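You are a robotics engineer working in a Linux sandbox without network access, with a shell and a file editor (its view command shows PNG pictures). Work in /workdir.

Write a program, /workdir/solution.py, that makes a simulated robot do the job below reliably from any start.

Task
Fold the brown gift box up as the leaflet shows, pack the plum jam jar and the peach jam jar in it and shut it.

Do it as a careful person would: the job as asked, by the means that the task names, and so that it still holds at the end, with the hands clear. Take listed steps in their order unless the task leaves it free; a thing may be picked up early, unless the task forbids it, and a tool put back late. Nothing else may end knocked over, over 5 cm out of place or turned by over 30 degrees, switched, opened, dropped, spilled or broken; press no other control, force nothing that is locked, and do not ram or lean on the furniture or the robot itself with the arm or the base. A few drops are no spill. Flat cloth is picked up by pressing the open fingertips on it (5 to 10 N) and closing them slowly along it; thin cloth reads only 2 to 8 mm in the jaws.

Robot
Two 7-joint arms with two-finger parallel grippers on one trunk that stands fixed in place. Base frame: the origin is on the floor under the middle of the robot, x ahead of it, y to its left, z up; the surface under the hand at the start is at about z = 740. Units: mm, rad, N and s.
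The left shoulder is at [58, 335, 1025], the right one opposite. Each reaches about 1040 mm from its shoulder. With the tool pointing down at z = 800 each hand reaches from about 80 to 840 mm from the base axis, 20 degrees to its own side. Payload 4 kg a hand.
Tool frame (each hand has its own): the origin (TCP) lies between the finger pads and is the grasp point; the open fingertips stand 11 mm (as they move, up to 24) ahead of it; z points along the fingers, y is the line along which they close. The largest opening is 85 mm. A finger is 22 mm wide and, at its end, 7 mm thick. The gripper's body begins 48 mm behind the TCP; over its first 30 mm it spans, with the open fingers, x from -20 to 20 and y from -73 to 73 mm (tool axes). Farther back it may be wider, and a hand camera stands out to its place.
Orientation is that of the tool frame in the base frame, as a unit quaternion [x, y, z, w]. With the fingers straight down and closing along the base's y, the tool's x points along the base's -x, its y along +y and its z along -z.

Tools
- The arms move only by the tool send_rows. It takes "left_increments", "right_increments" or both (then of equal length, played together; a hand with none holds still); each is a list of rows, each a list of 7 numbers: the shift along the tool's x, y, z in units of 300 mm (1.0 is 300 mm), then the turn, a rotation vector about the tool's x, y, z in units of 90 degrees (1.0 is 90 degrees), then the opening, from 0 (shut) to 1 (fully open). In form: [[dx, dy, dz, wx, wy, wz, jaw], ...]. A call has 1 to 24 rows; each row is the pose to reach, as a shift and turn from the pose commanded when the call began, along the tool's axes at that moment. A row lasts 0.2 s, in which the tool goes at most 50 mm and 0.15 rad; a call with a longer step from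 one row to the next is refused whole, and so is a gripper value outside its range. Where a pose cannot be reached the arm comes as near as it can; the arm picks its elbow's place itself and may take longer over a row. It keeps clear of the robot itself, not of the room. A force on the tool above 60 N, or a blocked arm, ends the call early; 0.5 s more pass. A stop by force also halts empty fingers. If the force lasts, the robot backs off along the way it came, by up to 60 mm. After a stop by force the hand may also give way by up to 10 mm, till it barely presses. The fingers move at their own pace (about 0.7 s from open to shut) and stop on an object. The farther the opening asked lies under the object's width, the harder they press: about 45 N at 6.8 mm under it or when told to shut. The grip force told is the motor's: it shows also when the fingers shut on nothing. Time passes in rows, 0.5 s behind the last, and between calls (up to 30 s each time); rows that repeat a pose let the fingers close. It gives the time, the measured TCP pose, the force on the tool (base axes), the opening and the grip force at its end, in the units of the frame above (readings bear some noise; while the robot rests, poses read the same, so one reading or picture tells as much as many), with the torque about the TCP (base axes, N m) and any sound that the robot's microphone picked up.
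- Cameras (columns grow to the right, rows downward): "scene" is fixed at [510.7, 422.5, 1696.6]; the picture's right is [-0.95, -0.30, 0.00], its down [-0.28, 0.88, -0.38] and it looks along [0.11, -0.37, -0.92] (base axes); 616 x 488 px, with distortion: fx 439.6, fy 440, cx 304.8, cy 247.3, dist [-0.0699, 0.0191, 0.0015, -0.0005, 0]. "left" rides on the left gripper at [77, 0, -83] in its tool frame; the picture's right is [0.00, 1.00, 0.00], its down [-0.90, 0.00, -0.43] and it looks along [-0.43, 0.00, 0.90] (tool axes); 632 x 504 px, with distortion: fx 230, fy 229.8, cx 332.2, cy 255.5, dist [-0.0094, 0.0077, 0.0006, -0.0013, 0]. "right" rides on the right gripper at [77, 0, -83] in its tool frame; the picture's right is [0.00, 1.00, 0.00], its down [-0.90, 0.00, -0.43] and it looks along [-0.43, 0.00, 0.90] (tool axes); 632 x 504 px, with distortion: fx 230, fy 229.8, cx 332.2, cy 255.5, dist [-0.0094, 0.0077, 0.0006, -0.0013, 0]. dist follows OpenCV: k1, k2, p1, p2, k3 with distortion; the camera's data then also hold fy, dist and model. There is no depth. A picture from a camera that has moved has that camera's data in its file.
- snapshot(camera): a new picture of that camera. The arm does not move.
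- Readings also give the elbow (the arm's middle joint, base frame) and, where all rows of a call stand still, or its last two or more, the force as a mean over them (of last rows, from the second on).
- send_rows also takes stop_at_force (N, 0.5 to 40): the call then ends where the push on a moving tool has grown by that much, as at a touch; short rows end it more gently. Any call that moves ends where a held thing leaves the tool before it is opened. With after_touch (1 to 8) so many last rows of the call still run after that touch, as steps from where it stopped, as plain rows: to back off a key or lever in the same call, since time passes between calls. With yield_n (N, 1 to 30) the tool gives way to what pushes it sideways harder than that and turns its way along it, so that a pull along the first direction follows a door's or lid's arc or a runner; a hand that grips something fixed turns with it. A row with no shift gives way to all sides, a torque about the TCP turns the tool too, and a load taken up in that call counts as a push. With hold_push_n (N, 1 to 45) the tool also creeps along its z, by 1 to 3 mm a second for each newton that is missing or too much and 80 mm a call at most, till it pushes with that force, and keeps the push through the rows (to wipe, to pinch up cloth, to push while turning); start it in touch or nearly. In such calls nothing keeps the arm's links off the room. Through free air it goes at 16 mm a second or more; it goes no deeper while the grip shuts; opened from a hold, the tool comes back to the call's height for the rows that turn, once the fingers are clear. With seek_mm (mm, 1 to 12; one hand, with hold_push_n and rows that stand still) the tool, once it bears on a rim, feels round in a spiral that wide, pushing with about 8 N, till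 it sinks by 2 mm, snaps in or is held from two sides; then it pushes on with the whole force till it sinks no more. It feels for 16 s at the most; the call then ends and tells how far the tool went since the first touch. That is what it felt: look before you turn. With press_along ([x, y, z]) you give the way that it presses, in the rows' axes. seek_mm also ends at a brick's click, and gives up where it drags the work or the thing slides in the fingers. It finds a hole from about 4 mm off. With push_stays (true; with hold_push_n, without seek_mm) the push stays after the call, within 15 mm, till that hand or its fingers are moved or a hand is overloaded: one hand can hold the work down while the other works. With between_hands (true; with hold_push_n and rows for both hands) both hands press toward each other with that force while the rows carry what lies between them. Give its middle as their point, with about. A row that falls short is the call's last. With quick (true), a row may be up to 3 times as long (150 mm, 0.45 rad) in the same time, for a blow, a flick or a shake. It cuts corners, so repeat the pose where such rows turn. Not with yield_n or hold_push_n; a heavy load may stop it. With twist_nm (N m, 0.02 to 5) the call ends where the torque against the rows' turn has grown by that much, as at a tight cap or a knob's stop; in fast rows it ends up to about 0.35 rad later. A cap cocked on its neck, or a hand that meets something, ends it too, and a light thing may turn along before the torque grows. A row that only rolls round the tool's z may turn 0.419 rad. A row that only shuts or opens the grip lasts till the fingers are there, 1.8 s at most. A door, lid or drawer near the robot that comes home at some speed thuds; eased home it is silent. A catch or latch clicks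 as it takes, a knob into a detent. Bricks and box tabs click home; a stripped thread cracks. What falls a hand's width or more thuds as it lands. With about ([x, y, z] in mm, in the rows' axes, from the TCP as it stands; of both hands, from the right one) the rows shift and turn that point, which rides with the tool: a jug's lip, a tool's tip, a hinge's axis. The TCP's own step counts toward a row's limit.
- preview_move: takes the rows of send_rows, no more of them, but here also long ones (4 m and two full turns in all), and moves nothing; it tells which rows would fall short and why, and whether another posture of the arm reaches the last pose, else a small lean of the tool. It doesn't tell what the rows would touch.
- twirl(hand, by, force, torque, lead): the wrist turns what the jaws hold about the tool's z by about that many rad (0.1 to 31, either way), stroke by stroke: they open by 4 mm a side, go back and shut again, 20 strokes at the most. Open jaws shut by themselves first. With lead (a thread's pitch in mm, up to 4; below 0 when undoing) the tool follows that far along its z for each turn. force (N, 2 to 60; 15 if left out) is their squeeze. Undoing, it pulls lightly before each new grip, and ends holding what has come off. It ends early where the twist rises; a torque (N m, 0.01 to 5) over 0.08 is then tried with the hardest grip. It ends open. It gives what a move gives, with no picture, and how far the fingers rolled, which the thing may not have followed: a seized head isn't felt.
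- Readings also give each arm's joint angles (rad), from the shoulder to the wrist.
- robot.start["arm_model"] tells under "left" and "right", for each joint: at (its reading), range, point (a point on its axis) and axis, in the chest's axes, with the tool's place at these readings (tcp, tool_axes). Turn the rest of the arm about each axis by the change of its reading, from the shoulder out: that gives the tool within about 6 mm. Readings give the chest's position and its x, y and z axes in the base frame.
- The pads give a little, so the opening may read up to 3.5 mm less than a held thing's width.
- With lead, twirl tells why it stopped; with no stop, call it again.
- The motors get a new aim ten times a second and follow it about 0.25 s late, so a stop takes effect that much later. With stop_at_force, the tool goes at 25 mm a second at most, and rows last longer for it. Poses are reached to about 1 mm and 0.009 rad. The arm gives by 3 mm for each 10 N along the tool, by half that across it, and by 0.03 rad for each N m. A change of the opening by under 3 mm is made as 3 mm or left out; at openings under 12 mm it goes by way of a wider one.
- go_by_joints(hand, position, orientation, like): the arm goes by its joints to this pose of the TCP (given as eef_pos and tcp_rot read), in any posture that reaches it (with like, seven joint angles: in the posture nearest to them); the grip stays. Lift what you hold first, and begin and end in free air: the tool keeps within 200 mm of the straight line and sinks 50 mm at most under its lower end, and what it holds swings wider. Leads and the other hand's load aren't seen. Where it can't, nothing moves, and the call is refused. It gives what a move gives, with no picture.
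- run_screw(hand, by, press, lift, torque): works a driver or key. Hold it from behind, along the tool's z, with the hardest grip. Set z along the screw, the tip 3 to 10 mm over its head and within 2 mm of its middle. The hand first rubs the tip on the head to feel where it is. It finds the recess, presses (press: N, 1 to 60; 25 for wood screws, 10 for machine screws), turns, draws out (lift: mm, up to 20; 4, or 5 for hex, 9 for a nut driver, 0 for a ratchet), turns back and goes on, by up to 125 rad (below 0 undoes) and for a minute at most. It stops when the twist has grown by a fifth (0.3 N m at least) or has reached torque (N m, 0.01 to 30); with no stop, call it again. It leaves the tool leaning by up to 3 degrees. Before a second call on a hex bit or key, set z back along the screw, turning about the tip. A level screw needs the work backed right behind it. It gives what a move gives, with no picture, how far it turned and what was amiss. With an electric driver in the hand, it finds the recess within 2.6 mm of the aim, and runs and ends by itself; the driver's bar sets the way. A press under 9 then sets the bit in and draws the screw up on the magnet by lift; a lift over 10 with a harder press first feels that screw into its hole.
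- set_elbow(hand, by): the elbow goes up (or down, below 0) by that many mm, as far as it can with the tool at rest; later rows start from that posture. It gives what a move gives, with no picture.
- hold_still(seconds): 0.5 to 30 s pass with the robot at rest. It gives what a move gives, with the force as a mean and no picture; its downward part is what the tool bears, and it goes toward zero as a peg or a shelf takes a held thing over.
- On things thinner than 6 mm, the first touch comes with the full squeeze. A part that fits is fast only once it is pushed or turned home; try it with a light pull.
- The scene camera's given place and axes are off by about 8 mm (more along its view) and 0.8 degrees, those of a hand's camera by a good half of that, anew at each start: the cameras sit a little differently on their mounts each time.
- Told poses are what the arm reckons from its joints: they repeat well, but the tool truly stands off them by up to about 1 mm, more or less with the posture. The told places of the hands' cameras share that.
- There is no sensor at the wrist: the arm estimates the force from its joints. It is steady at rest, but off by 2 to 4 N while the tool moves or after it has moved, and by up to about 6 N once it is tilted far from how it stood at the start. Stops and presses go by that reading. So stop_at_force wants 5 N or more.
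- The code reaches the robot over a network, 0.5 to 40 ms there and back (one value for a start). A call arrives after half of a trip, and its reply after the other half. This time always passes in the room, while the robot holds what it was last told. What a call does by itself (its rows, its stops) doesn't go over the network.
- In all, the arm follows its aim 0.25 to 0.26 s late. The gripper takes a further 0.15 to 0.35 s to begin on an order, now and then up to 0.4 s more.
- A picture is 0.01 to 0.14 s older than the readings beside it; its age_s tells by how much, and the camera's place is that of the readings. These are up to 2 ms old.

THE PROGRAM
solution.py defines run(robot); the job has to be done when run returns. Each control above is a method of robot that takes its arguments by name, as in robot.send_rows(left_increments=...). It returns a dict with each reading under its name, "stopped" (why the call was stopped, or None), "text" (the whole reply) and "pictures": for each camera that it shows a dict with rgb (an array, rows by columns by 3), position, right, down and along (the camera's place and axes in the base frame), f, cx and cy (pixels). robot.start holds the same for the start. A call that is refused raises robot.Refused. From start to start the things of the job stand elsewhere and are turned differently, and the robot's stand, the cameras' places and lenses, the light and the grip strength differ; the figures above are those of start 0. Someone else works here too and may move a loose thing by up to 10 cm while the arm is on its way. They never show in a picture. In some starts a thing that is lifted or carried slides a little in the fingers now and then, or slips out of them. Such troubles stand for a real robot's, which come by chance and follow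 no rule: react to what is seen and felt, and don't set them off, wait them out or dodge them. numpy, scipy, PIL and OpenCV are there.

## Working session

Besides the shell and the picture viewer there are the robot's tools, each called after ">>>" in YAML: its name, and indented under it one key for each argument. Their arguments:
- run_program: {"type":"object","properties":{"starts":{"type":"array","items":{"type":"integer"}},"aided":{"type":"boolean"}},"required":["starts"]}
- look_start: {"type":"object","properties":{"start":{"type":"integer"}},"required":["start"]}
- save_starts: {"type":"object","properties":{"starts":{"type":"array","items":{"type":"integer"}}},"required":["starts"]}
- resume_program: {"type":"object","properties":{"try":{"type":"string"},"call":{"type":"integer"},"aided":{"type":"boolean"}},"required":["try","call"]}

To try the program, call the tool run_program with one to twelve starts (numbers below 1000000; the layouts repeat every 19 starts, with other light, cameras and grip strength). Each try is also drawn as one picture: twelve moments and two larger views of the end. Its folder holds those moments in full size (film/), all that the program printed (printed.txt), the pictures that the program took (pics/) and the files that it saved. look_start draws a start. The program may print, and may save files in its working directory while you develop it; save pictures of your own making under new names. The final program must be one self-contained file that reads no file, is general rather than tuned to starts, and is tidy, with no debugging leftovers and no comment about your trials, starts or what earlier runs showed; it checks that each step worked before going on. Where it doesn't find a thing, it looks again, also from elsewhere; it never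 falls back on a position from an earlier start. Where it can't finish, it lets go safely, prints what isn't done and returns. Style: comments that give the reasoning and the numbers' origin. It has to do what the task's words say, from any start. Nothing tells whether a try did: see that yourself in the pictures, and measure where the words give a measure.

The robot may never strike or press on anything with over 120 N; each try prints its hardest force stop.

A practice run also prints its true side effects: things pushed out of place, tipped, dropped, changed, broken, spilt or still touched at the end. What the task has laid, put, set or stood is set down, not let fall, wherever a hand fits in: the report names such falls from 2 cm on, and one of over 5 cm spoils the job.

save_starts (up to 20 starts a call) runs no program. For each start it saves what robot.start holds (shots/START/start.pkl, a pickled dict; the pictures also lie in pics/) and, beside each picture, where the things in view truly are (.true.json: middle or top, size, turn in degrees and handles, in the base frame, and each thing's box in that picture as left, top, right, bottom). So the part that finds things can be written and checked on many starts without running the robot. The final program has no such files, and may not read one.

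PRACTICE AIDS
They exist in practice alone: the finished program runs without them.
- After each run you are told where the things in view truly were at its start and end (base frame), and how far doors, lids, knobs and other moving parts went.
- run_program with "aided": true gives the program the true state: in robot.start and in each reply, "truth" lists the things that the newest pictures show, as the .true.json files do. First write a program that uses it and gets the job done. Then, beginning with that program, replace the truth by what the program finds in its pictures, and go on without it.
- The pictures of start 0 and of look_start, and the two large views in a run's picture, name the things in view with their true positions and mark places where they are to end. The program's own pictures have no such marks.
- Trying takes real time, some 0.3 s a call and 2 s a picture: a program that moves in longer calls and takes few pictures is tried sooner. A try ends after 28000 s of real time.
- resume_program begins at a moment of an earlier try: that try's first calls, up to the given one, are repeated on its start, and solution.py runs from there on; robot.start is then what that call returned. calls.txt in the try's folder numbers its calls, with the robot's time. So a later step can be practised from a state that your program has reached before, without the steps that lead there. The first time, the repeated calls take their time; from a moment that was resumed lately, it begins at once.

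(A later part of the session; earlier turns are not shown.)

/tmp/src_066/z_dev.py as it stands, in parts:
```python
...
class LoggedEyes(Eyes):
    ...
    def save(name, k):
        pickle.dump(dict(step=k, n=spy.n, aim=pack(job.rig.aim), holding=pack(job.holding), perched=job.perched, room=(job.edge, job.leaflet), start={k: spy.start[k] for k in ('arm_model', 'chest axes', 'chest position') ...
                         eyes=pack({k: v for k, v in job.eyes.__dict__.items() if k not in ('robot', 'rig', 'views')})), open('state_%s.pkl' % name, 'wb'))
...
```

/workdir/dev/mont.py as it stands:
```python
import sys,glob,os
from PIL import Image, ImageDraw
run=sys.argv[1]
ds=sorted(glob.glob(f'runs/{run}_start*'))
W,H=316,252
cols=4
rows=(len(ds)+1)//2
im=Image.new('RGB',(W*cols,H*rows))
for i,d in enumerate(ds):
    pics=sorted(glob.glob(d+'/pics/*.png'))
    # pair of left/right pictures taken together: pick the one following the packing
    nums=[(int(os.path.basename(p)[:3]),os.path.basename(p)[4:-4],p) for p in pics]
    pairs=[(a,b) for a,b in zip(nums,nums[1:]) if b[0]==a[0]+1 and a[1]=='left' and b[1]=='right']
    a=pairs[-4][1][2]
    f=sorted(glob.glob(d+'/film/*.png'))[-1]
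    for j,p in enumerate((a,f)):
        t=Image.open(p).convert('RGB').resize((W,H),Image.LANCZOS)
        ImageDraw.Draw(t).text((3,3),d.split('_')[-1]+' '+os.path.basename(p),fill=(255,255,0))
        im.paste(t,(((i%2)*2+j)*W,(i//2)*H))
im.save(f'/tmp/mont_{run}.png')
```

View /tmp/mont_074.png

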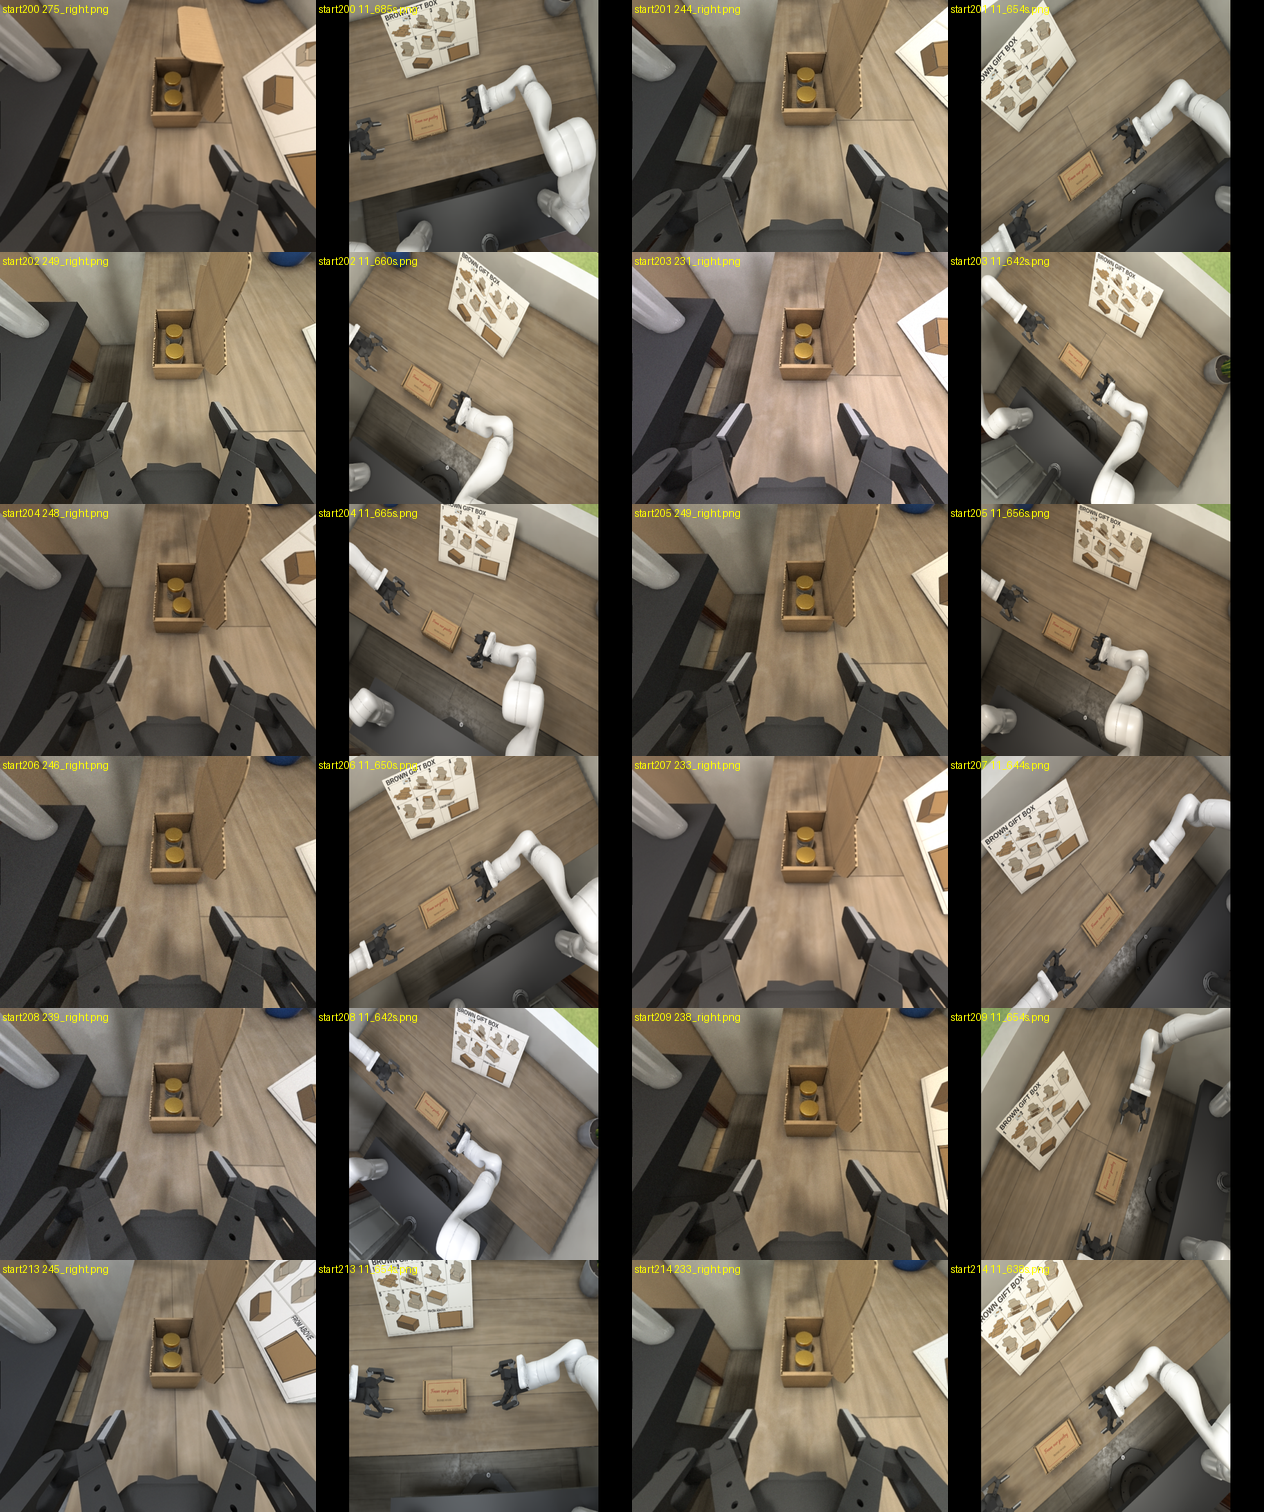

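>>> run_program:
  starts: [210,211,212,215,216,217,218]

```text
start 210: the program ran to its end; ended at 744 s after 291 calls; force stops 0; side effects: none; picture: runs/075_start210/film.png
truly, at the start (base frame, mm): brown gift box middle [499.0, 26.0, 741.0], turned -97.0 degrees; plum jam jar middle [463.0, -220.0, 763.0], turned -100.0 degrees; brown gift box inside top [503.0, 26.0, 743.0], turned -97.0 degrees; peach jam jar middle [598.0, -261.0, 763.0], turned -111.0 degrees; brown gift box right inner wall middle [475.0, -166.0, 741.0], turned to 0.0 degrees (shut 90.0, open 0.0); brown gift box front wall middle [414.0, 37.0, 741.0], turned to 0.0 degrees (shut 90.0, open 0.0); brown gift box right wall top middle [479.0, -132.0, 741.0], turned to 0.0 degrees (shut 90.0, open 0.0); brown gift box left front ear middle [430.0, 150.0, 741.0], turned to -0.0 degrees (shut 90.0, open 0.0); brown gift box left outer wall middle [514.0, 151.0, 741.0], turned to -0.0 degrees (shut 90.0, open 0.0); brown gift box left wall top middle [519.0, 185.0, 741.0], turned to 0.0 degrees (shut 90.0, open 0.0); brown gift box right outer wall middle [484.0, -98.0, 741.0], turned to -0.0 degrees (shut 90.0, open 0.0); brown gift box back wall middle [584.0, 16.0, 741.0], turned to -0.0 degrees (shut 90.0, open 0.0); brown gift box left back ear middle [596.0, 129.0, 741.0], turned to 0.0 degrees (shut 90.0, open 0.0); brown gift box right back ear middle [568.0, -97.0, 741.0], turned to 0.0 degrees (shut 90.0, open 0.0); brown gift box left inner wall middle [523.0, 219.0, 741.0], turned to 0.0 degrees (shut 90.0, open 0.0); brown gift box right front ear middle [401.0, -76.0, 741.0], turned to -0.0 degrees (shut 90.0, open 0.0)
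truly, at the end (base frame, mm): brown gift box right wall top middle [499.0, 136.0, 805.0], turned to 81.2 degrees (shut 90.0, open 0.0); brown gift box left wall top middle [492.0, 316.0, 805.0], turned to 81.8 degrees (shut 90.0, open 0.0); brown gift box right outer wall middle [499.0, 133.0, 773.0], turned to 89.6 degrees (shut 90.0, open 0.0); brown gift box left outer wall middle [491.0, 320.0, 773.0], turned to 89.6 degrees (shut 90.0, open 0.0); brown gift box left lid wing middle [493.0, 309.0, 779.0], turned to 89.1 degrees (shut 90.0, open 0.0); brown gift box right inner wall middle [498.0, 140.0, 775.0], turned to 98.0 degrees (shut 90.0, open 0.0); brown gift box left inner wall middle [492.0, 313.0, 775.0], turned to 97.5 degrees (shut 90.0, open 0.0); brown gift box right lid wing middle [499.0, 145.0, 779.0], turned to 91.1 degrees (shut 90.0, open 0.0); brown gift box lid middle [495.0, 226.0, 802.0], turned to 91.1 degrees (shut 90.0, open 0.0); brown gift box tuck flap middle [444.0, 224.0, 772.0], turned to 88.5 degrees (shut 90.0, open 0.0); brown gift box front wall middle [441.0, 224.0, 773.0], turned to 89.2 degrees (shut 90.0, open 0.0); brown gift box back wall middle [548.0, 228.0, 773.0], turned to 91.2 degrees (shut 90.0, open 0.0)
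truly, parts that move: brown gift box right inner wall turns from 90 (shut) to 0 (open) degrees: 0 at the start, -0.3 to 109.8 on the way, 98 at the end; brown gift box front wall turns from 90 (shut) to 0 (open) degrees: 0 at the start, 0 to 136 on the way, 89.2 at the end; brown gift box right wall top turns from 90 (shut) to 0 (open) degrees: 0 at the start, 0 to 99.3 on the way, 81.2 at the end; brown gift box left front ear turns from 90 (shut) to 0 (open) degrees: -0 at the start, -2.9 to 153.6 on the way, 89.5 at the end; brown gift box left outer wall turns from 90 (shut) to 0 (open) degrees: -0 at the start, -0 to 90.4 on the way, 89.6 at the end; brown gift box left wall top turns from 90 (shut) to 0 (open) degrees: 0 at the start, 0 to 99 on the way, 81.8 at the end; brown gift box right outer wall turns from 90 (shut) to 0 (open) degrees: -0 at the start, -0 to 90.4 on the way, 89.6 at the end; brown gift box back wall turns from 90 (shut) to 0 (open) degrees: -0 at the start, -0 to 147.8 on the way, 91.2 at the end
lock the right wall: could not press the right tabs home
The jars are packed and the box is shut.

start 211: the program ran to its end; ended at 653 s after 262 calls; force stops 0; side effects: none; picture: runs/075_start211/film.png
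truly, at the start (base frame, mm): brown gift box middle [539.0, 201.0, 741.0], turned -121.0 degrees; plum jam jar middle [466.0, -216.0, 763.0], turned -109.0 degrees; brown gift box inside top [543.0, 199.0, 743.0], turned -121.0 degrees; peach jam jar middle [571.0, -211.0, 763.0], turned -77.0 degrees; brown gift box front wall middle [466.0, 245.0, 741.0], turned to 0.0 degrees (shut 90.0, open 0.0); brown gift box left front ear middle [526.0, 342.0, 741.0], turned to -0.0 degrees (shut 90.0, open 0.0); brown gift box right lid wing middle [630.0, 24.0, 741.0], turned to 0.0 degrees (shut 90.0, open 0.0); brown gift box right inner wall middle [439.0, 35.0, 741.0], turned to 0.0 degrees (shut 90.0, open 0.0); brown gift box right back ear middle [553.0, 60.0, 741.0], turned to 0.0 degrees (shut 90.0, open 0.0); brown gift box left outer wall middle [604.0, 308.0, 741.0], turned to -0.0 degrees (shut 90.0, open 0.0); brown gift box right front ear middle [409.0, 147.0, 741.0], turned to -0.0 degrees (shut 90.0, open 0.0); brown gift box right wall top middle [457.0, 64.0, 741.0], turned to 0.0 degrees (shut 90.0, open 0.0); brown gift box left wall top middle [622.0, 338.0, 741.0], turned to 0.0 degrees (shut 90.0, open 0.0); brown gift box right outer wall middle [475.0, 94.0, 741.0], turned to -0.0 degrees (shut 90.0, open 0.0); brown gift box back wall middle [613.0, 157.0, 741.0], turned to -0.0 degrees (shut 90.0, open 0.0); brown gift box left inner wall middle [640.0, 368.0, 741.0], turned to 0.0 degrees (shut 90.0, open 0.0)
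truly, at the end (base frame, mm): brown gift box right wall top middle [494.0, 140.0, 805.0], turned to 81.1 degrees (shut 90.0, open 0.0); brown gift box left wall top middle [496.0, 321.0, 805.0], turned to 81.5 degrees (shut 90.0, open 0.0); brown gift box right outer wall middle [494.0, 137.0, 773.0], turned to 89.6 degrees (shut 90.0, open 0.0); brown gift box left outer wall middle [496.0, 324.0, 773.0], turned to 89.6 degrees (shut 90.0, open 0.0); brown gift box right lid wing middle [495.0, 148.0, 779.0], turned to 89.1 degrees (shut 90.0, open 0.0); brown gift box right inner wall middle [494.0, 144.0, 775.0], turned to 98.2 degrees (shut 90.0, open 0.0); brown gift box left lid wing middle [497.0, 313.0, 779.0], turned to 89.1 degrees (shut 90.0, open 0.0); brown gift box left inner wall middle [496.0, 317.0, 775.0], turned to 97.8 degrees (shut 90.0, open 0.0); brown gift box lid middle [495.0, 231.0, 802.0], turned to 91.2 degrees (shut 90.0, open 0.0); brown gift box tuck flap middle [444.0, 231.0, 772.0], turned to 88.4 degrees (shut 90.0, open 0.0); brown gift box front wall middle [441.0, 231.0, 773.0], turned to 89.2 degrees (shut 90.0, open 0.0); brown gift box back wall middle [548.0, 230.0, 773.0], turned to 91.2 degrees (shut 90.0, open 0.0)
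truly, parts that move: brown gift box front wall turns from 90 (shut) to 0 (open) degrees: 0 at the start, 0 to 135.8 on the way, 89.2 at the end; brown gift box left front ear turns from 90 (shut) to 0 (open) degrees: -0 at the start, -2.5 to 148.5 on the way, 89.5 at the end; brown gift box right lid wing turns from 90 (shut) to 0 (open) degrees: 0 at the start, 0 to 149.2 on the way, 89.1 at the end; brown gift box right inner wall turns from 90 (shut) to 0 (open) degrees: 0 at the start, -0.3 to 108.8 on the way, 98.2 at the end; brown gift box right back ear turns from 90 (shut) to 0 (open) degrees: 0 at the start, -13.6 to 147.7 on the way, 89.5 at the end; brown gift box left outer wall turns from 90 (shut) to 0 (open) degrees: -0 at the start, -0 to 90.4 on the way, 89.6 at the end; brown gift box right front ear turns from 90 (shut) to 0 (open) degrees: -0 at the start, -2.5 to 150 on the way, 89.5 at the end; brown gift box right wall top turns from 90 (shut) to 0 (open) degrees: 0 at the start, -0.1 to 99 on the way, 81.1 at the end
The jars are packed and the box is shut.

start 212: the program ran to its end; ended at 701 s after 286 calls; force stops 0; side effects: none; picture: runs/075_start212/film.png
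truly, at the start (base frame, mm): brown gift box middle [572.0, 196.0, 741.0], turned -90.0 degrees; plum jam jar middle [549.0, -171.0, 763.0], turned -87.0 degrees; brown gift box inside top [576.0, 196.0, 743.0], turned -90.0 degrees; peach jam jar middle [636.0, -196.0, 763.0], turned -86.0 degrees; brown gift box front wall middle [487.0, 197.0, 741.0], turned to 0.0 degrees (shut 90.0, open 0.0); brown gift box left front ear middle [488.0, 310.0, 741.0], turned to -0.0 degrees (shut 90.0, open 0.0); brown gift box right front ear middle [487.0, 83.0, 741.0], turned to -0.0 degrees (shut 90.0, open 0.0); brown gift box left outer wall middle [573.0, 321.0, 741.0], turned to -0.0 degrees (shut 90.0, open 0.0); brown gift box right outer wall middle [571.0, 71.0, 741.0], turned to -0.0 degrees (shut 90.0, open 0.0); brown gift box back wall middle [658.0, 196.0, 741.0], turned to -0.0 degrees (shut 90.0, open 0.0); brown gift box left wall top middle [573.0, 356.0, 741.0], turned to 0.0 degrees (shut 90.0, open 0.0); brown gift box right wall top middle [571.0, 36.0, 741.0], turned to 0.0 degrees (shut 90.0, open 0.0); brown gift box left back ear middle [657.0, 310.0, 741.0], turned to 0.0 degrees (shut 90.0, open 0.0); brown gift box right back ear middle [656.0, 82.0, 741.0], turned to 0.0 degrees (shut 90.0, open 0.0); brown gift box left inner wall middle [573.0, 390.0, 741.0], turned to 0.0 degrees (shut 90.0, open 0.0); brown gift box right inner wall middle [571.0, 2.0, 741.0], turned to 0.0 degrees (shut 90.0, open 0.0)
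truly, at the end (base frame, mm): brown gift box right wall top middle [523.0, 137.0, 805.0], turned to 81.8 degrees (shut 90.0, open 0.0); brown gift box left wall top middle [524.0, 318.0, 805.0], turned to 82.1 degrees (shut 90.0, open 0.0); brown gift box right outer wall middle [523.0, 134.0, 773.0], turned to 89.6 degrees (shut 90.0, open 0.0); brown gift box left outer wall middle [524.0, 321.0, 773.0], turned to 89.6 degrees (shut 90.0, open 0.0); brown gift box right lid wing middle [524.0, 145.0, 779.0], turned to 89.1 degrees (shut 90.0, open 0.0); brown gift box right inner wall middle [523.0, 141.0, 775.0], turned to 97.5 degrees (shut 90.0, open 0.0); brown gift box left lid wing middle [525.0, 310.0, 779.0], turned to 89.1 degrees (shut 90.0, open 0.0); brown gift box left inner wall middle [524.0, 314.0, 774.0], turned to 97.1 degrees (shut 90.0, open 0.0); brown gift box lid middle [524.0, 227.0, 802.0], turned to 91.2 degrees (shut 90.0, open 0.0); brown gift box tuck flap middle [472.0, 228.0, 772.0], turned to 88.4 degrees (shut 90.0, open 0.0); brown gift box front wall middle [469.0, 228.0, 773.0], turned to 89.2 degrees (shut 90.0, open 0.0); brown gift box back wall middle [577.0, 227.0, 773.0], turned to 91.2 degrees (shut 90.0, open 0.0)
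truly, parts that move: brown gift box front wall turns from 90 (shut) to 0 (open) degrees: 0 at the start, 0 to 135.6 on the way, 89.2 at the end; brown gift box left front ear turns from 90 (shut) to 0 (open) degrees: -0 at the start, -2.3 to 148.1 on the way, 89.5 at the end; brown gift box right front ear turns from 90 (shut) to 0 (open) degrees: -0 at the start, -2.3 to 147.4 on the way, 89.5 at the end; brown gift box left outer wall turns from 90 (shut) to 0 (open) degrees: -0 at the start, -0 to 90.3 on the way, 89.6 at the end; brown gift box right outer wall turns from 90 (shut) to 0 (open) degrees: -0 at the start, -0 to 90.1 on the way, 89.6 at the end; brown gift box back wall turns from 90 (shut) to 0 (open) degrees: -0 at the start, -0 to 149.5 on the way, 91.2 at the end; brown gift box left wall top turns from 90 (shut) to 0 (open) degrees: 0 at the start, 0 to 99.2 on the way, 82.1 at the end; brown gift box right wall top turns from 90 (shut) to 0 (open) degrees: 0 at the start, 0 to 99 on the way, 81.8 at the end
The jars are packed and the box is shut.

start 215: the program ran to its end; ended at 677 s after 270 calls; force stops 0; side effects: none; picture: runs/075_start215/film.png
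truly, at the start (base frame, mm): brown gift box middle [532.0, 122.0, 741.0], turned -58.0 degrees; plum jam jar middle [522.0, -129.0, 763.0], turned -92.0 degrees; brown gift box inside top [535.0, 124.0, 743.0], turned -58.0 degrees; peach jam jar middle [591.0, -130.0, 763.0], turned -90.0 degrees; brown gift box left outer wall middle [466.0, 228.0, 741.0], turned to -0.0 degrees (shut 90.0, open 0.0); brown gift box left back ear middle [543.0, 263.0, 741.0], turned to 0.0 degrees (shut 90.0, open 0.0); brown gift box left wall top middle [447.0, 257.0, 741.0], turned to 0.0 degrees (shut 90.0, open 0.0); brown gift box left front ear middle [400.0, 174.0, 741.0], turned to -0.0 degrees (shut 90.0, open 0.0); brown gift box back wall middle [605.0, 167.0, 741.0], turned to -0.0 degrees (shut 90.0, open 0.0); brown gift box left inner wall middle [429.0, 287.0, 741.0], turned to 0.0 degrees (shut 90.0, open 0.0); brown gift box front wall middle [459.0, 77.0, 741.0], turned to 0.0 degrees (shut 90.0, open 0.0); brown gift box left lid wing middle [620.0, 300.0, 741.0], turned to 0.0 degrees (shut 90.0, open 0.0); brown gift box lid middle [676.0, 211.0, 741.0], turned to -0.0 degrees (shut 90.0, open 0.0); brown gift box right front ear middle [520.0, -19.0, 741.0], turned to -0.0 degrees (shut 90.0, open 0.0); brown gift box right inner wall middle [634.0, -43.0, 741.0], turned to 0.0 degrees (shut 90.0, open 0.0); brown gift box right back ear middle [663.0, 69.0, 741.0], turned to 0.0 degrees (shut 90.0, open 0.0)
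truly, at the end (base frame, mm): brown gift box left wall top middle [496.0, 315.0, 805.0], turned to 82.3 degrees (shut 90.0, open 0.0); brown gift box right wall top middle [495.0, 135.0, 805.0], turned to 81.2 degrees (shut 90.0, open 0.0); brown gift box left outer wall middle [496.0, 318.0, 773.0], turned to 89.6 degrees (shut 90.0, open 0.0); brown gift box left lid wing middle [497.0, 307.0, 779.0], turned to 89.1 degrees (shut 90.0, open 0.0); brown gift box left inner wall middle [496.0, 311.0, 774.0], turned to 97.0 degrees (shut 90.0, open 0.0); brown gift box right outer wall middle [495.0, 131.0, 773.0], turned to 89.6 degrees (shut 90.0, open 0.0); brown gift box right lid wing middle [496.0, 143.0, 779.0], turned to 89.1 degrees (shut 90.0, open 0.0); brown gift box right inner wall middle [495.0, 139.0, 775.0], turned to 98.1 degrees (shut 90.0, open 0.0); brown gift box lid middle [495.0, 225.0, 802.0], turned to 91.2 degrees (shut 90.0, open 0.0); brown gift box tuck flap middle [444.0, 225.0, 772.0], turned to 88.4 degrees (shut 90.0, open 0.0); brown gift box front wall middle [441.0, 225.0, 773.0], turned to 89.2 degrees (shut 90.0, open 0.0); brown gift box back wall middle [548.0, 225.0, 773.0], turned to 91.2 degrees (shut 90.0, open 0.0)
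truly, parts that move: brown gift box left outer wall turns from 90 (shut) to 0 (open) degrees: -0 at the start, -0 to 90.4 on the way, 89.6 at the end; brown gift box left back ear turns from 90 (shut) to 0 (open) degrees: 0 at the start, -36.3 to 148.4 on the way, 89.5 at the end; brown gift box left wall top turns from 90 (shut) to 0 (open) degrees: 0 at the start, -0.2 to 99.2 on the way, 82.3 at the end; brown gift box left front ear turns from 90 (shut) to 0 (open) degrees: -0 at the start, -2.3 to 151.4 on the way, 89.5 at the end; brown gift box back wall turns from 90 (shut) to 0 (open) degrees: -0 at the start, -0 to 149 on the way, 91.2 at the end; brown gift box left inner wall turns from 90 (shut) to 0 (open) degrees: 0 at the start, 0 to 109.4 on the way, 97 at the end; brown gift box front wall turns from 90 (shut) to 0 (open) degrees: 0 at the start, 0 to 135.6 on the way, 89.2 at the end; brown gift box left lid wing turns from 90 (shut) to 0 (open) degrees: 0 at the start, 0 to 150.3 on the way, 89.1 at the end
pack the jars: the fingers found no jar
The jars are packed and the box is shut.

start 216: the program ran to its end; ended at 639 s after 258 calls; force stops 0; side effects: none; picture: runs/075_start216/film.png
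truly, at the start (base frame, mm): brown gift box middle [561.0, 184.0, 741.0], turned -85.0 degrees; plum jam jar middle [511.0, -149.0, 763.0], turned -68.0 degrees; brown gift box inside top [565.0, 184.0, 743.0], turned -85.0 degrees; peach jam jar middle [647.0, -91.0, 763.0], turned -71.0 degrees; brown gift box left outer wall middle [550.0, 308.0, 741.0], turned to -0.0 degrees (shut 90.0, open 0.0); brown gift box left front ear middle [468.0, 290.0, 741.0], turned to -0.0 degrees (shut 90.0, open 0.0); brown gift box left wall top middle [547.0, 343.0, 741.0], turned to 0.0 degrees (shut 90.0, open 0.0); brown gift box left inner wall middle [544.0, 377.0, 741.0], turned to 0.0 degrees (shut 90.0, open 0.0); brown gift box left back ear middle [635.0, 305.0, 741.0], turned to 0.0 degrees (shut 90.0, open 0.0); brown gift box front wall middle [476.0, 176.0, 741.0], turned to 0.0 degrees (shut 90.0, open 0.0); brown gift box back wall middle [647.0, 191.0, 741.0], turned to -0.0 degrees (shut 90.0, open 0.0); brown gift box left lid wing middle [721.0, 304.0, 741.0], turned to 0.0 degrees (shut 90.0, open 0.0); brown gift box lid middle [730.0, 199.0, 741.0], turned to -0.0 degrees (shut 90.0, open 0.0); brown gift box right front ear middle [488.0, 63.0, 741.0], turned to -0.0 degrees (shut 90.0, open 0.0); brown gift box right outer wall middle [572.0, 59.0, 741.0], turned to -0.0 degrees (shut 90.0, open 0.0); brown gift box right inner wall middle [578.0, -9.0, 741.0], turned to 0.0 degrees (shut 90.0, open 0.0)
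truly, at the end (base frame, mm): brown gift box left wall top middle [523.0, 319.0, 805.0], turned to 82.5 degrees (shut 90.0, open 0.0); brown gift box right wall top middle [519.0, 139.0, 805.0], turned to 81.6 degrees (shut 90.0, open 0.0); brown gift box left outer wall middle [523.0, 322.0, 773.0], turned to 89.6 degrees (shut 90.0, open 0.0); brown gift box left lid wing middle [523.0, 311.0, 779.0], turned to 89.1 degrees (shut 90.0, open 0.0); brown gift box left inner wall middle [522.0, 315.0, 774.0], turned to 96.8 degrees (shut 90.0, open 0.0); brown gift box right outer wall middle [519.0, 135.0, 773.0], turned to 89.6 degrees (shut 90.0, open 0.0); brown gift box right lid wing middle [521.0, 146.0, 779.0], turned to 89.1 degrees (shut 90.0, open 0.0); brown gift box right inner wall middle [519.0, 142.0, 775.0], turned to 97.7 degrees (shut 90.0, open 0.0); brown gift box lid middle [521.0, 229.0, 802.0], turned to 91.2 degrees (shut 90.0, open 0.0); brown gift box tuck flap middle [469.0, 230.0, 772.0], turned to 88.4 degrees (shut 90.0, open 0.0); brown gift box front wall middle [466.0, 230.0, 773.0], turned to 89.2 degrees (shut 90.0, open 0.0); brown gift box back wall middle [574.0, 228.0, 773.0], turned to 91.2 degrees (shut 90.0, open 0.0)
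truly, parts that move: brown gift box left outer wall turns from 90 (shut) to 0 (open) degrees: -0 at the start, -0 to 90.3 on the way, 89.6 at the end; brown gift box left front ear turns from 90 (shut) to 0 (open) degrees: -0 at the start, -3.4 to 150.8 on the way, 89.5 at the end; brown gift box left wall top turns from 90 (shut) to 0 (open) degrees: 0 at the start, 0 to 99.3 on the way, 82.5 at the end; brown gift box left inner wall turns from 90 (shut) to 0 (open) degrees: 0 at the start, 0 to 109.5 on the way, 96.8 at the end; brown gift box left back ear turns from 90 (shut) to 0 (open) degrees: 0 at the start, -37.2 to 148.4 on the way, 89.5 at the end; brown gift box front wall turns from 90 (shut) to 0 (open) degrees: 0 at the start, 0 to 136.3 on the way, 89.2 at the end; brown gift box back wall turns from 90 (shut) to 0 (open) degrees: -0 at the start, -0 to 149.9 on the way, 91.2 at the end; brown gift box left lid wing turns from 90 (shut) to 0 (open) degrees: 0 at the start, 0 to 151.9 on the way, 89.1 at the end
The jars are packed and the box is shut.

start 217: the program ran to its end; ended at 662 s after 270 calls; force stops 0; side effects: none; picture: runs/075_start217/film.png
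truly, at the start (base frame, mm): brown gift box middle [462.0, 11.0, 741.0], turned -109.0 degrees; plum jam jar middle [490.0, -238.0, 763.0], turned -85.0 degrees; brown gift box inside top [466.0, 10.0, 743.0], turned -109.0 degrees; peach jam jar middle [595.0, -239.0, 763.0], turned -106.0 degrees; brown gift box left wall top middle [515.0, 162.0, 741.0], turned to 0.0 degrees (shut 90.0, open 0.0); brown gift box left outer wall middle [504.0, 129.0, 741.0], turned to -0.0 degrees (shut 90.0, open 0.0); brown gift box left inner wall middle [527.0, 194.0, 741.0], turned to 0.0 degrees (shut 90.0, open 0.0); brown gift box left back ear middle [579.0, 90.0, 741.0], turned to 0.0 degrees (shut 90.0, open 0.0); brown gift box left front ear middle [421.0, 146.0, 741.0], turned to -0.0 degrees (shut 90.0, open 0.0); brown gift box left lid wing middle [657.0, 54.0, 741.0], turned to 0.0 degrees (shut 90.0, open 0.0); brown gift box back wall middle [543.0, -17.0, 741.0], turned to -0.0 degrees (shut 90.0, open 0.0); brown gift box front wall middle [382.0, 39.0, 741.0], turned to 0.0 degrees (shut 90.0, open 0.0); brown gift box lid middle [622.0, -45.0, 741.0], turned to -0.0 degrees (shut 90.0, open 0.0); brown gift box right inner wall middle [398.0, -172.0, 741.0], turned to 0.0 degrees (shut 90.0, open 0.0); brown gift box right wall top middle [409.0, -140.0, 741.0], turned to 0.0 degrees (shut 90.0, open 0.0); brown gift box right back ear middle [504.0, -124.0, 741.0], turned to 0.0 degrees (shut 90.0, open 0.0)
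truly, at the end (base frame, mm): brown gift box left wall top middle [496.0, 317.0, 805.0], turned to 82.5 degrees (shut 90.0, open 0.0); brown gift box right wall top middle [494.0, 137.0, 805.0], turned to 82.3 degrees (shut 90.0, open 0.0); brown gift box left outer wall middle [496.0, 320.0, 773.0], turned to 89.6 degrees (shut 90.0, open 0.0); brown gift box left lid wing middle [497.0, 309.0, 779.0], turned to 89.1 degrees (shut 90.0, open 0.0); brown gift box left inner wall middle [496.0, 313.0, 774.0], turned to 96.8 degrees (shut 90.0, open 0.0); brown gift box right outer wall middle [494.0, 133.0, 773.0], turned to 89.6 degrees (shut 90.0, open 0.0); brown gift box right lid wing middle [495.0, 144.0, 779.0], turned to 89.1 degrees (shut 90.0, open 0.0); brown gift box right inner wall middle [494.0, 140.0, 774.0], turned to 97.0 degrees (shut 90.0, open 0.0); brown gift box lid middle [495.0, 227.0, 802.0], turned to 91.2 degrees (shut 90.0, open 0.0); brown gift box front wall middle [440.0, 227.0, 773.0], turned to 89.2 degrees (shut 90.0, open 0.0); brown gift box tuck flap middle [443.0, 227.0, 772.0], turned to 88.4 degrees (shut 90.0, open 0.0); brown gift box back wall middle [548.0, 226.0, 773.0], turned to 91.2 degrees (shut 90.0, open 0.0)
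truly, parts that move: brown gift box left wall top turns from 90 (shut) to 0 (open) degrees: 0 at the start, 0 to 99.2 on the way, 82.5 at the end; brown gift box left outer wall turns from 90 (shut) to 0 (open) degrees: -0 at the start, -0 to 90.4 on the way, 89.6 at the end; brown gift box left inner wall turns from 90 (shut) to 0 (open) degrees: 0 at the start, 0 to 109.1 on the way, 96.8 at the end; brown gift box left back ear turns from 90 (shut) to 0 (open) degrees: 0 at the start, -37.1 to 151.2 on the way, 89.5 at the end; brown gift box left front ear turns from 90 (shut) to 0 (open) degrees: -0 at the start, -4.5 to 153.1 on the way, 89.5 at the end; brown gift box left lid wing turns from 90 (shut) to 0 (open) degrees: 0 at the start, 0 to 149.9 on the way, 89.1 at the end; brown gift box back wall turns from 90 (shut) to 0 (open) degrees: -0 at the start, -0 to 149.9 on the way, 91.2 at the end; brown gift box front wall turns from 90 (shut) to 0 (open) degrees: 0 at the start, 0 to 137 on the way, 89.2 at the end
The jars are packed and the box is shut.

start 218: the program ran to its end; ended at 653 s after 266 calls; force stops 0; side effects: none; picture: runs/075_start218/film.png
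truly, at the start (base frame, mm): brown gift box middle [558.0, 132.0, 741.0], turned -123.0 degrees; plum jam jar middle [512.0, -206.0, 763.0], turned -82.0 degrees; brown gift box inside top [561.0, 130.0, 743.0], turned -123.0 degrees; peach jam jar middle [587.0, -202.0, 763.0], turned -74.0 degrees; brown gift box front wall middle [486.0, 178.0, 741.0], turned to 0.0 degrees (shut 90.0, open 0.0); brown gift box left front ear middle [549.0, 273.0, 741.0], turned to -0.0 degrees (shut 90.0, open 0.0); brown gift box left outer wall middle [625.0, 237.0, 741.0], turned to -0.0 degrees (shut 90.0, open 0.0); brown gift box left wall top middle [644.0, 266.0, 741.0], turned to 0.0 degrees (shut 90.0, open 0.0); brown gift box right front ear middle [425.0, 82.0, 741.0], turned to -0.0 degrees (shut 90.0, open 0.0); brown gift box left inner wall middle [663.0, 295.0, 741.0], turned to 0.0 degrees (shut 90.0, open 0.0); brown gift box right inner wall middle [452.0, -31.0, 741.0], turned to 0.0 degrees (shut 90.0, open 0.0); brown gift box left back ear middle [690.0, 182.0, 741.0], turned to 0.0 degrees (shut 90.0, open 0.0); brown gift box back wall middle [630.0, 85.0, 741.0], turned to -0.0 degrees (shut 90.0, open 0.0); brown gift box right outer wall middle [490.0, 27.0, 741.0], turned to -0.0 degrees (shut 90.0, open 0.0); brown gift box right wall top middle [471.0, -3.0, 741.0], turned to 0.0 degrees (shut 90.0, open 0.0); brown gift box right back ear middle [567.0, -9.0, 741.0], turned to 0.0 degrees (shut 90.0, open 0.0)
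truly, at the end (base frame, mm): brown gift box middle [492.0, 226.0, 741.0], turned -90.0 degrees; brown gift box left wall top middle [492.0, 316.0, 805.0], turned to 82.4 degrees (shut 90.0, open 0.0); brown gift box right wall top middle [493.0, 136.0, 805.0], turned to 82.0 degrees (shut 90.0, open 0.0); brown gift box left outer wall middle [492.0, 320.0, 773.0], turned to 89.6 degrees (shut 90.0, open 0.0); brown gift box right outer wall middle [493.0, 133.0, 773.0], turned to 89.6 degrees (shut 90.0, open 0.0); brown gift box left lid wing middle [493.0, 309.0, 779.0], turned to 89.1 degrees (shut 90.0, open 0.0); brown gift box right lid wing middle [494.0, 144.0, 779.0], turned to 89.1 degrees (shut 90.0, open 0.0); brown gift box left inner wall middle [492.0, 313.0, 774.0], turned to 96.9 degrees (shut 90.0, open 0.0); brown gift box right inner wall middle [493.0, 140.0, 774.0], turned to 97.3 degrees (shut 90.0, open 0.0); brown gift box lid middle [493.0, 226.0, 802.0], turned to 91.3 degrees (shut 90.0, open 0.0); brown gift box front wall middle [438.0, 226.0, 773.0], turned to 89.2 degrees (shut 90.0, open 0.0); brown gift box tuck flap middle [441.0, 226.0, 772.0], turned to 88.3 degrees (shut 90.0, open 0.0); brown gift box back wall middle [546.0, 227.0, 773.0], turned to 91.2 degrees (shut 90.0, open 0.0)
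truly, parts that move: brown gift box front wall turns from 90 (shut) to 0 (open) degrees: 0 at the start, 0 to 135.6 on the way, 89.2 at the end; brown gift box left front ear turns from 90 (shut) to 0 (open) degrees: -0 at the start, -2.2 to 150.6 on the way, 89.5 at the end; brown gift box left outer wall turns from 90 (shut) to 0 (open) degrees: -0 at the start, -0 to 90.3 on the way, 89.6 at the end; brown gift box left wall top turns from 90 (shut) to 0 (open) degrees: 0 at the start, 0 to 99.2 on the way, 82.4 at the end; brown gift box right front ear turns from 90 (shut) to 0 (open) degrees: -0 at the start, -2.2 to 146.9 on the way, 89.5 at the end; brown gift box left inner wall turns from 90 (shut) to 0 (open) degrees: 0 at the start, 0 to 109.4 on the way, 96.9 at the end; brown gift box right inner wall turns from 90 (shut) to 0 (open) degrees: 0 at the start, -0.2 to 109.7 on the way, 97.3 at the end; brown gift box left back ear turns from 90 (shut) to 0 (open) degrees: 0 at the start, -37 to 149.3 on the way, 89.5 at the end
The jars are packed and the box is shut.
```

```bash
cd /workdir; python3 dev/mont.py 075; grep -n "could not press\|def lock_wall\|def press_tabs\|def press_" solution.py; sed -n '100,175p' runs/075_start210/calls.txt | tr '\n' ';'; echo; ls runs/075_start210/pics/*.png | xargs -n1 basename | tr '\n' ' '; echo; ls runs/075_start215/pics/*.png | xargs -n1 basename | tr '\n' ' '; sed -n '160,215p' runs/075_start215/calls.txt | tr '\n' ';'
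```

```text
1323:        def press_home():
100 245.8 s send_rows;101 245.8 s snapshot;102 248.5 s send_rows;103 252.2 s send_rows;104 255.5 s send_rows;105 262.0 s hold_still;106 264.0 s send_rows;107 267.9 s send_rows;108 267.9 s snapshot;109 271.4 s send_rows;110 274.3 s send_rows;111 277.4 s send_rows;112 283.9 s hold_still;113 285.9 s send_rows;114 289.8 s send_rows;115 289.8 s snapshot;116 294.0 s send_rows;117 295.9 s send_rows;118 297.4 s send_rows;119 299.3 s send_rows;120 300.2 s send_rows;121 305.6 s send_rows;122 308.5 s send_rows;123 310.4 s send_rows;124 316.2 s send_rows;125 318.5 s send_rows;126 318.5 s snapshot;127 323.9 s send_rows;128 326.8 s send_rows;129 328.3 s send_rows;130 329.2 s send_rows;131 335.7 s send_rows;132 336.4 s send_rows;133 336.4 s snapshot;134 339.4 s send_rows;135 342.3 s send_rows;136 345.1 s send_rows;137 351.6 s hold_still;138 353.5 s send_rows;139 357.1 s send_rows;140 357.1 s snapshot;141 360.8 s send_rows;142 363.7 s send_rows;143 365.8 s send_rows;144 372.3 s hold_still;145 374.2 s send_rows;146 377.9 s send_rows;147 378.0 s snapshot;148 382.2 s send_rows;149 384.3 s send_rows;150 385.8 s send_rows;151 387.7 s send_rows;152 388.6 s send_rows;153 395.7 s send_rows;154 396.4 s send_rows;155 399.3 s send_rows;156 405.9 s send_rows;157 406.8 s send_rows;158 406.8 s snapshot;159 411.5 s send_rows;160 413.6 s send_rows;161 418.8 s send_rows;162 421.7 s send_rows;163 429.0 s send_rows;164 429.0 s snapshot;165 432.9 s go_by_joints;166 434.7 s go_by_joints;167 436.1 s go_by_joints;168 437.7 s go_by_joints;169 441.6 s send_rows;170 444.5 s send_rows;171 445.4 s send_rows;172 447.9 s hold_still;173 453.6 s send_rows;174 453.6 s snapshot;175 459.0 s send_rows;
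000_left.png 000_right.png 000_scene.png 008_left.png 009_right.png 016_left.png 017_right.png 019_left.png 020_right.png 028_left.png 029_right.png 031_left.png 032_right.png 038_left.png 039_right.png 041_left.png 042_right.png 054_left.png 055_right.png 057_left.png 058_right.png 069_left.png 070_right.png 072_right.png 083_left.png 084_right.png 086_right.png 092_right.png 101_right.png 110_right.png 120_right.png 127_left.png 135_left.png 143_left.png 156_left.png 164_right.png 172_right.png 180_right.png 192_right.png 199_right.png 210_right.png 217_right.png 220_left.png 221_right.png 224_right.png 228_right.png 236_right.png 239_left.png 240_right.png 245_right.png 247_right.png 253_left.png 258_left.png 259_right.png 261_right.png 263_right.png 269_left.png 274_left.png 275_right.png 279_left.png 283_left.png 292_left.png 300_left.png 302_left.png 303_right.png 305_right.png 309_right.png 317_right.png 320_left.png 321_right.png 323_left.png 335_left.png 336_right.png 
000_left.png 000_right.png 000_scene.png 009_left.png 010_right.png 015_left.png 016_right.png 019_left.png 020_right.png 025_left.png 026_right.png 029_left.png 030_right.png 035_left.png 036_right.png 039_left.png 040_right.png 051_left.png 052_right.png 054_left.png 055_right.png 066_left.png 067_right.png 069_right.png 081_left.png 082_right.png 084_right.png 090_right.png 099_right.png 108_right.png 118_right.png 125_left.png 133_left.png 141_left.png 156_left.png 164_right.png 172_right.png 180_right.png 193_right.png 196_left.png 197_right.png 202_right.png 205_right.png 210_left.png 211_right.png 213_right.png 215_right.png 221_left.png 226_left.png 227_right.png 232_right.png 236_right.png 241_left.png 248_left.png 249_right.png 254_left.png 258_left.png 266_left.png 274_left.png 276_left.png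 277_right.png 281_right.png 285_right.png 293_right.png 296_left.png 297_right.png 299_left.png 312_left.png 313_right.png 160 426.0 s send_rows;161 426.1 s snapshot;162 426.1 s snapshot;163 428.8 s go_by_joints;164 430.6 s go_by_joints;165 432.3 s go_by_joints;166 437.0 s send_rows;167 437.1 s snapshot;168 440.8 s send_rows;169 440.8 s snapshot;170 442.6 s send_rows;171 445.0 s send_rows;172 446.9 s send_rows;173 453.0 s send_rows;174 453.1 s snapshot;175 453.1 s snapshot;176 458.3 s send_rows;177 458.3 s snapshot;178 462.5 s send_rows;179 462.5 s snapshot;180 463.5 s send_rows;181 466.6 s send_rows;182 468.4 s send_rows;183 470.3 s send_rows;184 470.3 s snapshot;185 473.2 s send_rows;186 477.8 s send_rows;187 479.8 s send_rows;188 485.7 s send_rows;189 485.7 s snapshot;190 485.8 s snapshot;191 487.9 s go_by_joints;192 489.7 s go_by_joints;193 493.7 s send_rows;194 493.8 s snapshot;195 497.5 s send_rows;196 499.9 s go_by_joints;197 501.6 s go_by_joints;198 501.6 s snapshot;199 502.8 s send_rows;200 505.1 s send_rows;201 507.4 s send_rows;202 510.4 s send_rows;203 510.5 s snapshot;204 512.9 s send_rows;205 517.6 s send_rows;206 519.7 s send_rows;207 525.6 s send_rows;208 526.3 s send_rows;209 526.4 s snapshot;210 526.4 s snapshot;211 529.0 s go_by_joints;212 530.5 s go_by_joints;213 532.1 s go_by_joints;214 533.9 s send_rows;215 533.9 s snapshot;
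```

View /tmp/mont_075.png

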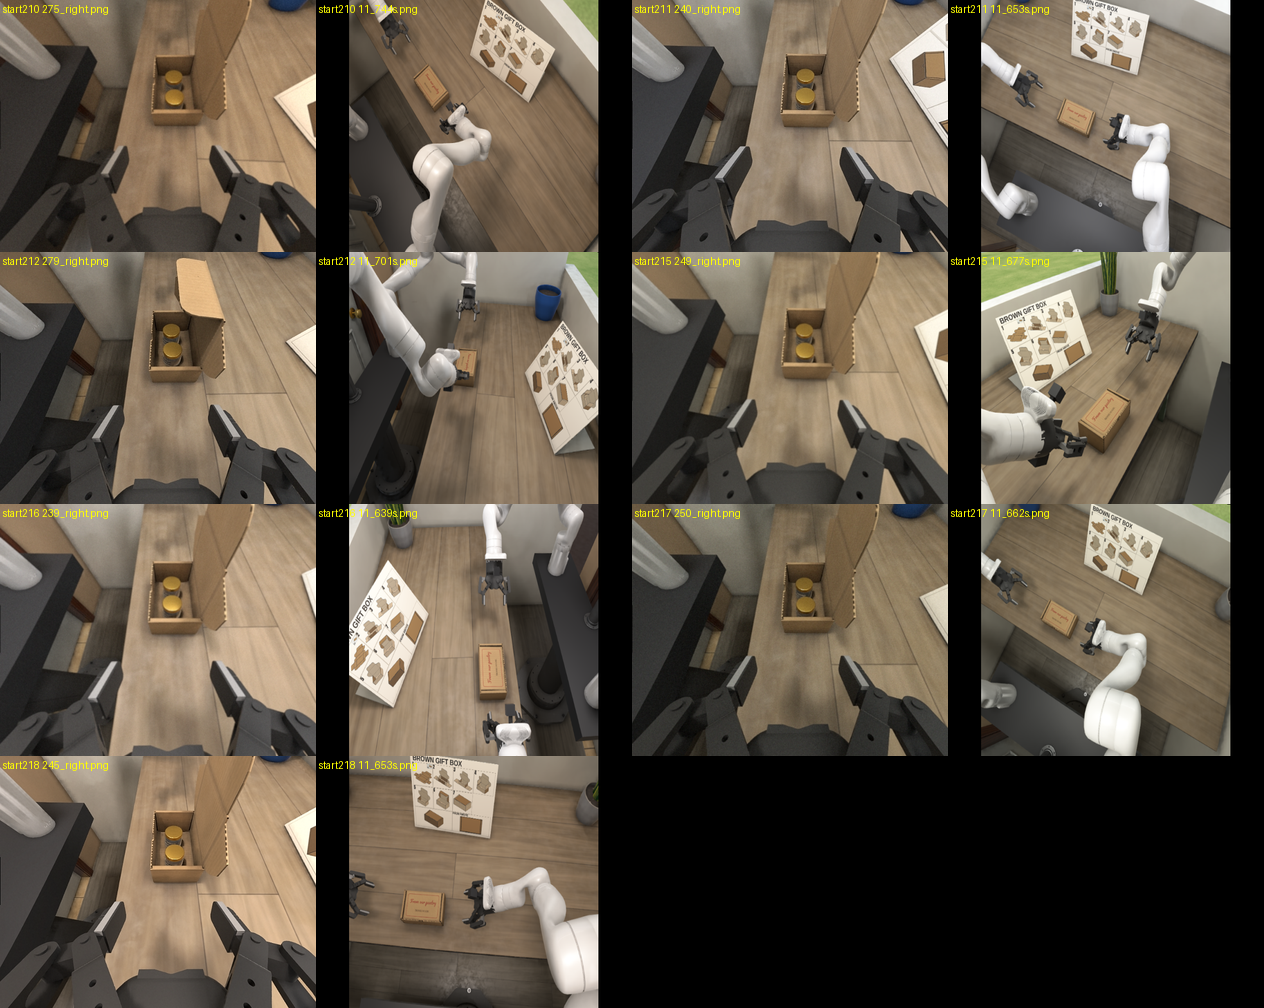

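```bash
cd /workdir; grep -n "tabs home\|found no jar\|def lock\|def attempt\|def step" solution.py; python3 - <<'EOF'
from PIL import Image, ImageDraw
ps=['runs/075_start210/pics/%s.png'%n for n in ('180_right','192_right','199_right','210_right','217_right','221_right')]+['runs/075_start215/pics/%s.png'%n for n in ('202_right','205_right','211_right','213_right','215_right','221_left')]
W,H=421,336
im=Image.new('RGB',(W*3,H*4))
for i,p in enumerate(ps):
    t=Image.open(p).convert('RGB').resize((W,H),Image.LANCZOS)
    ImageDraw.Draw(t).text((3,3),p[5:],fill=(255,255,0))
    im.paste(t,((i%3)*W,(i//3)*H))
im.save('/tmp/retry.png')
EOF
```

```text
57:def steps(a, b, size):
737:    def lock(self, angles):
1052:    def attempt(self, what, done, stroke, hands, expected=None, tries=3, enough=None):
1265:        """Folds in the ears, rolls the side's flap over them and presses its tabs home."""
1330:        self.attempt(f'press the {hand} tabs home', clicked, press_home, [hand], rolled, tries=2,
1422:            raise Missed('the fingers found no jar')
```

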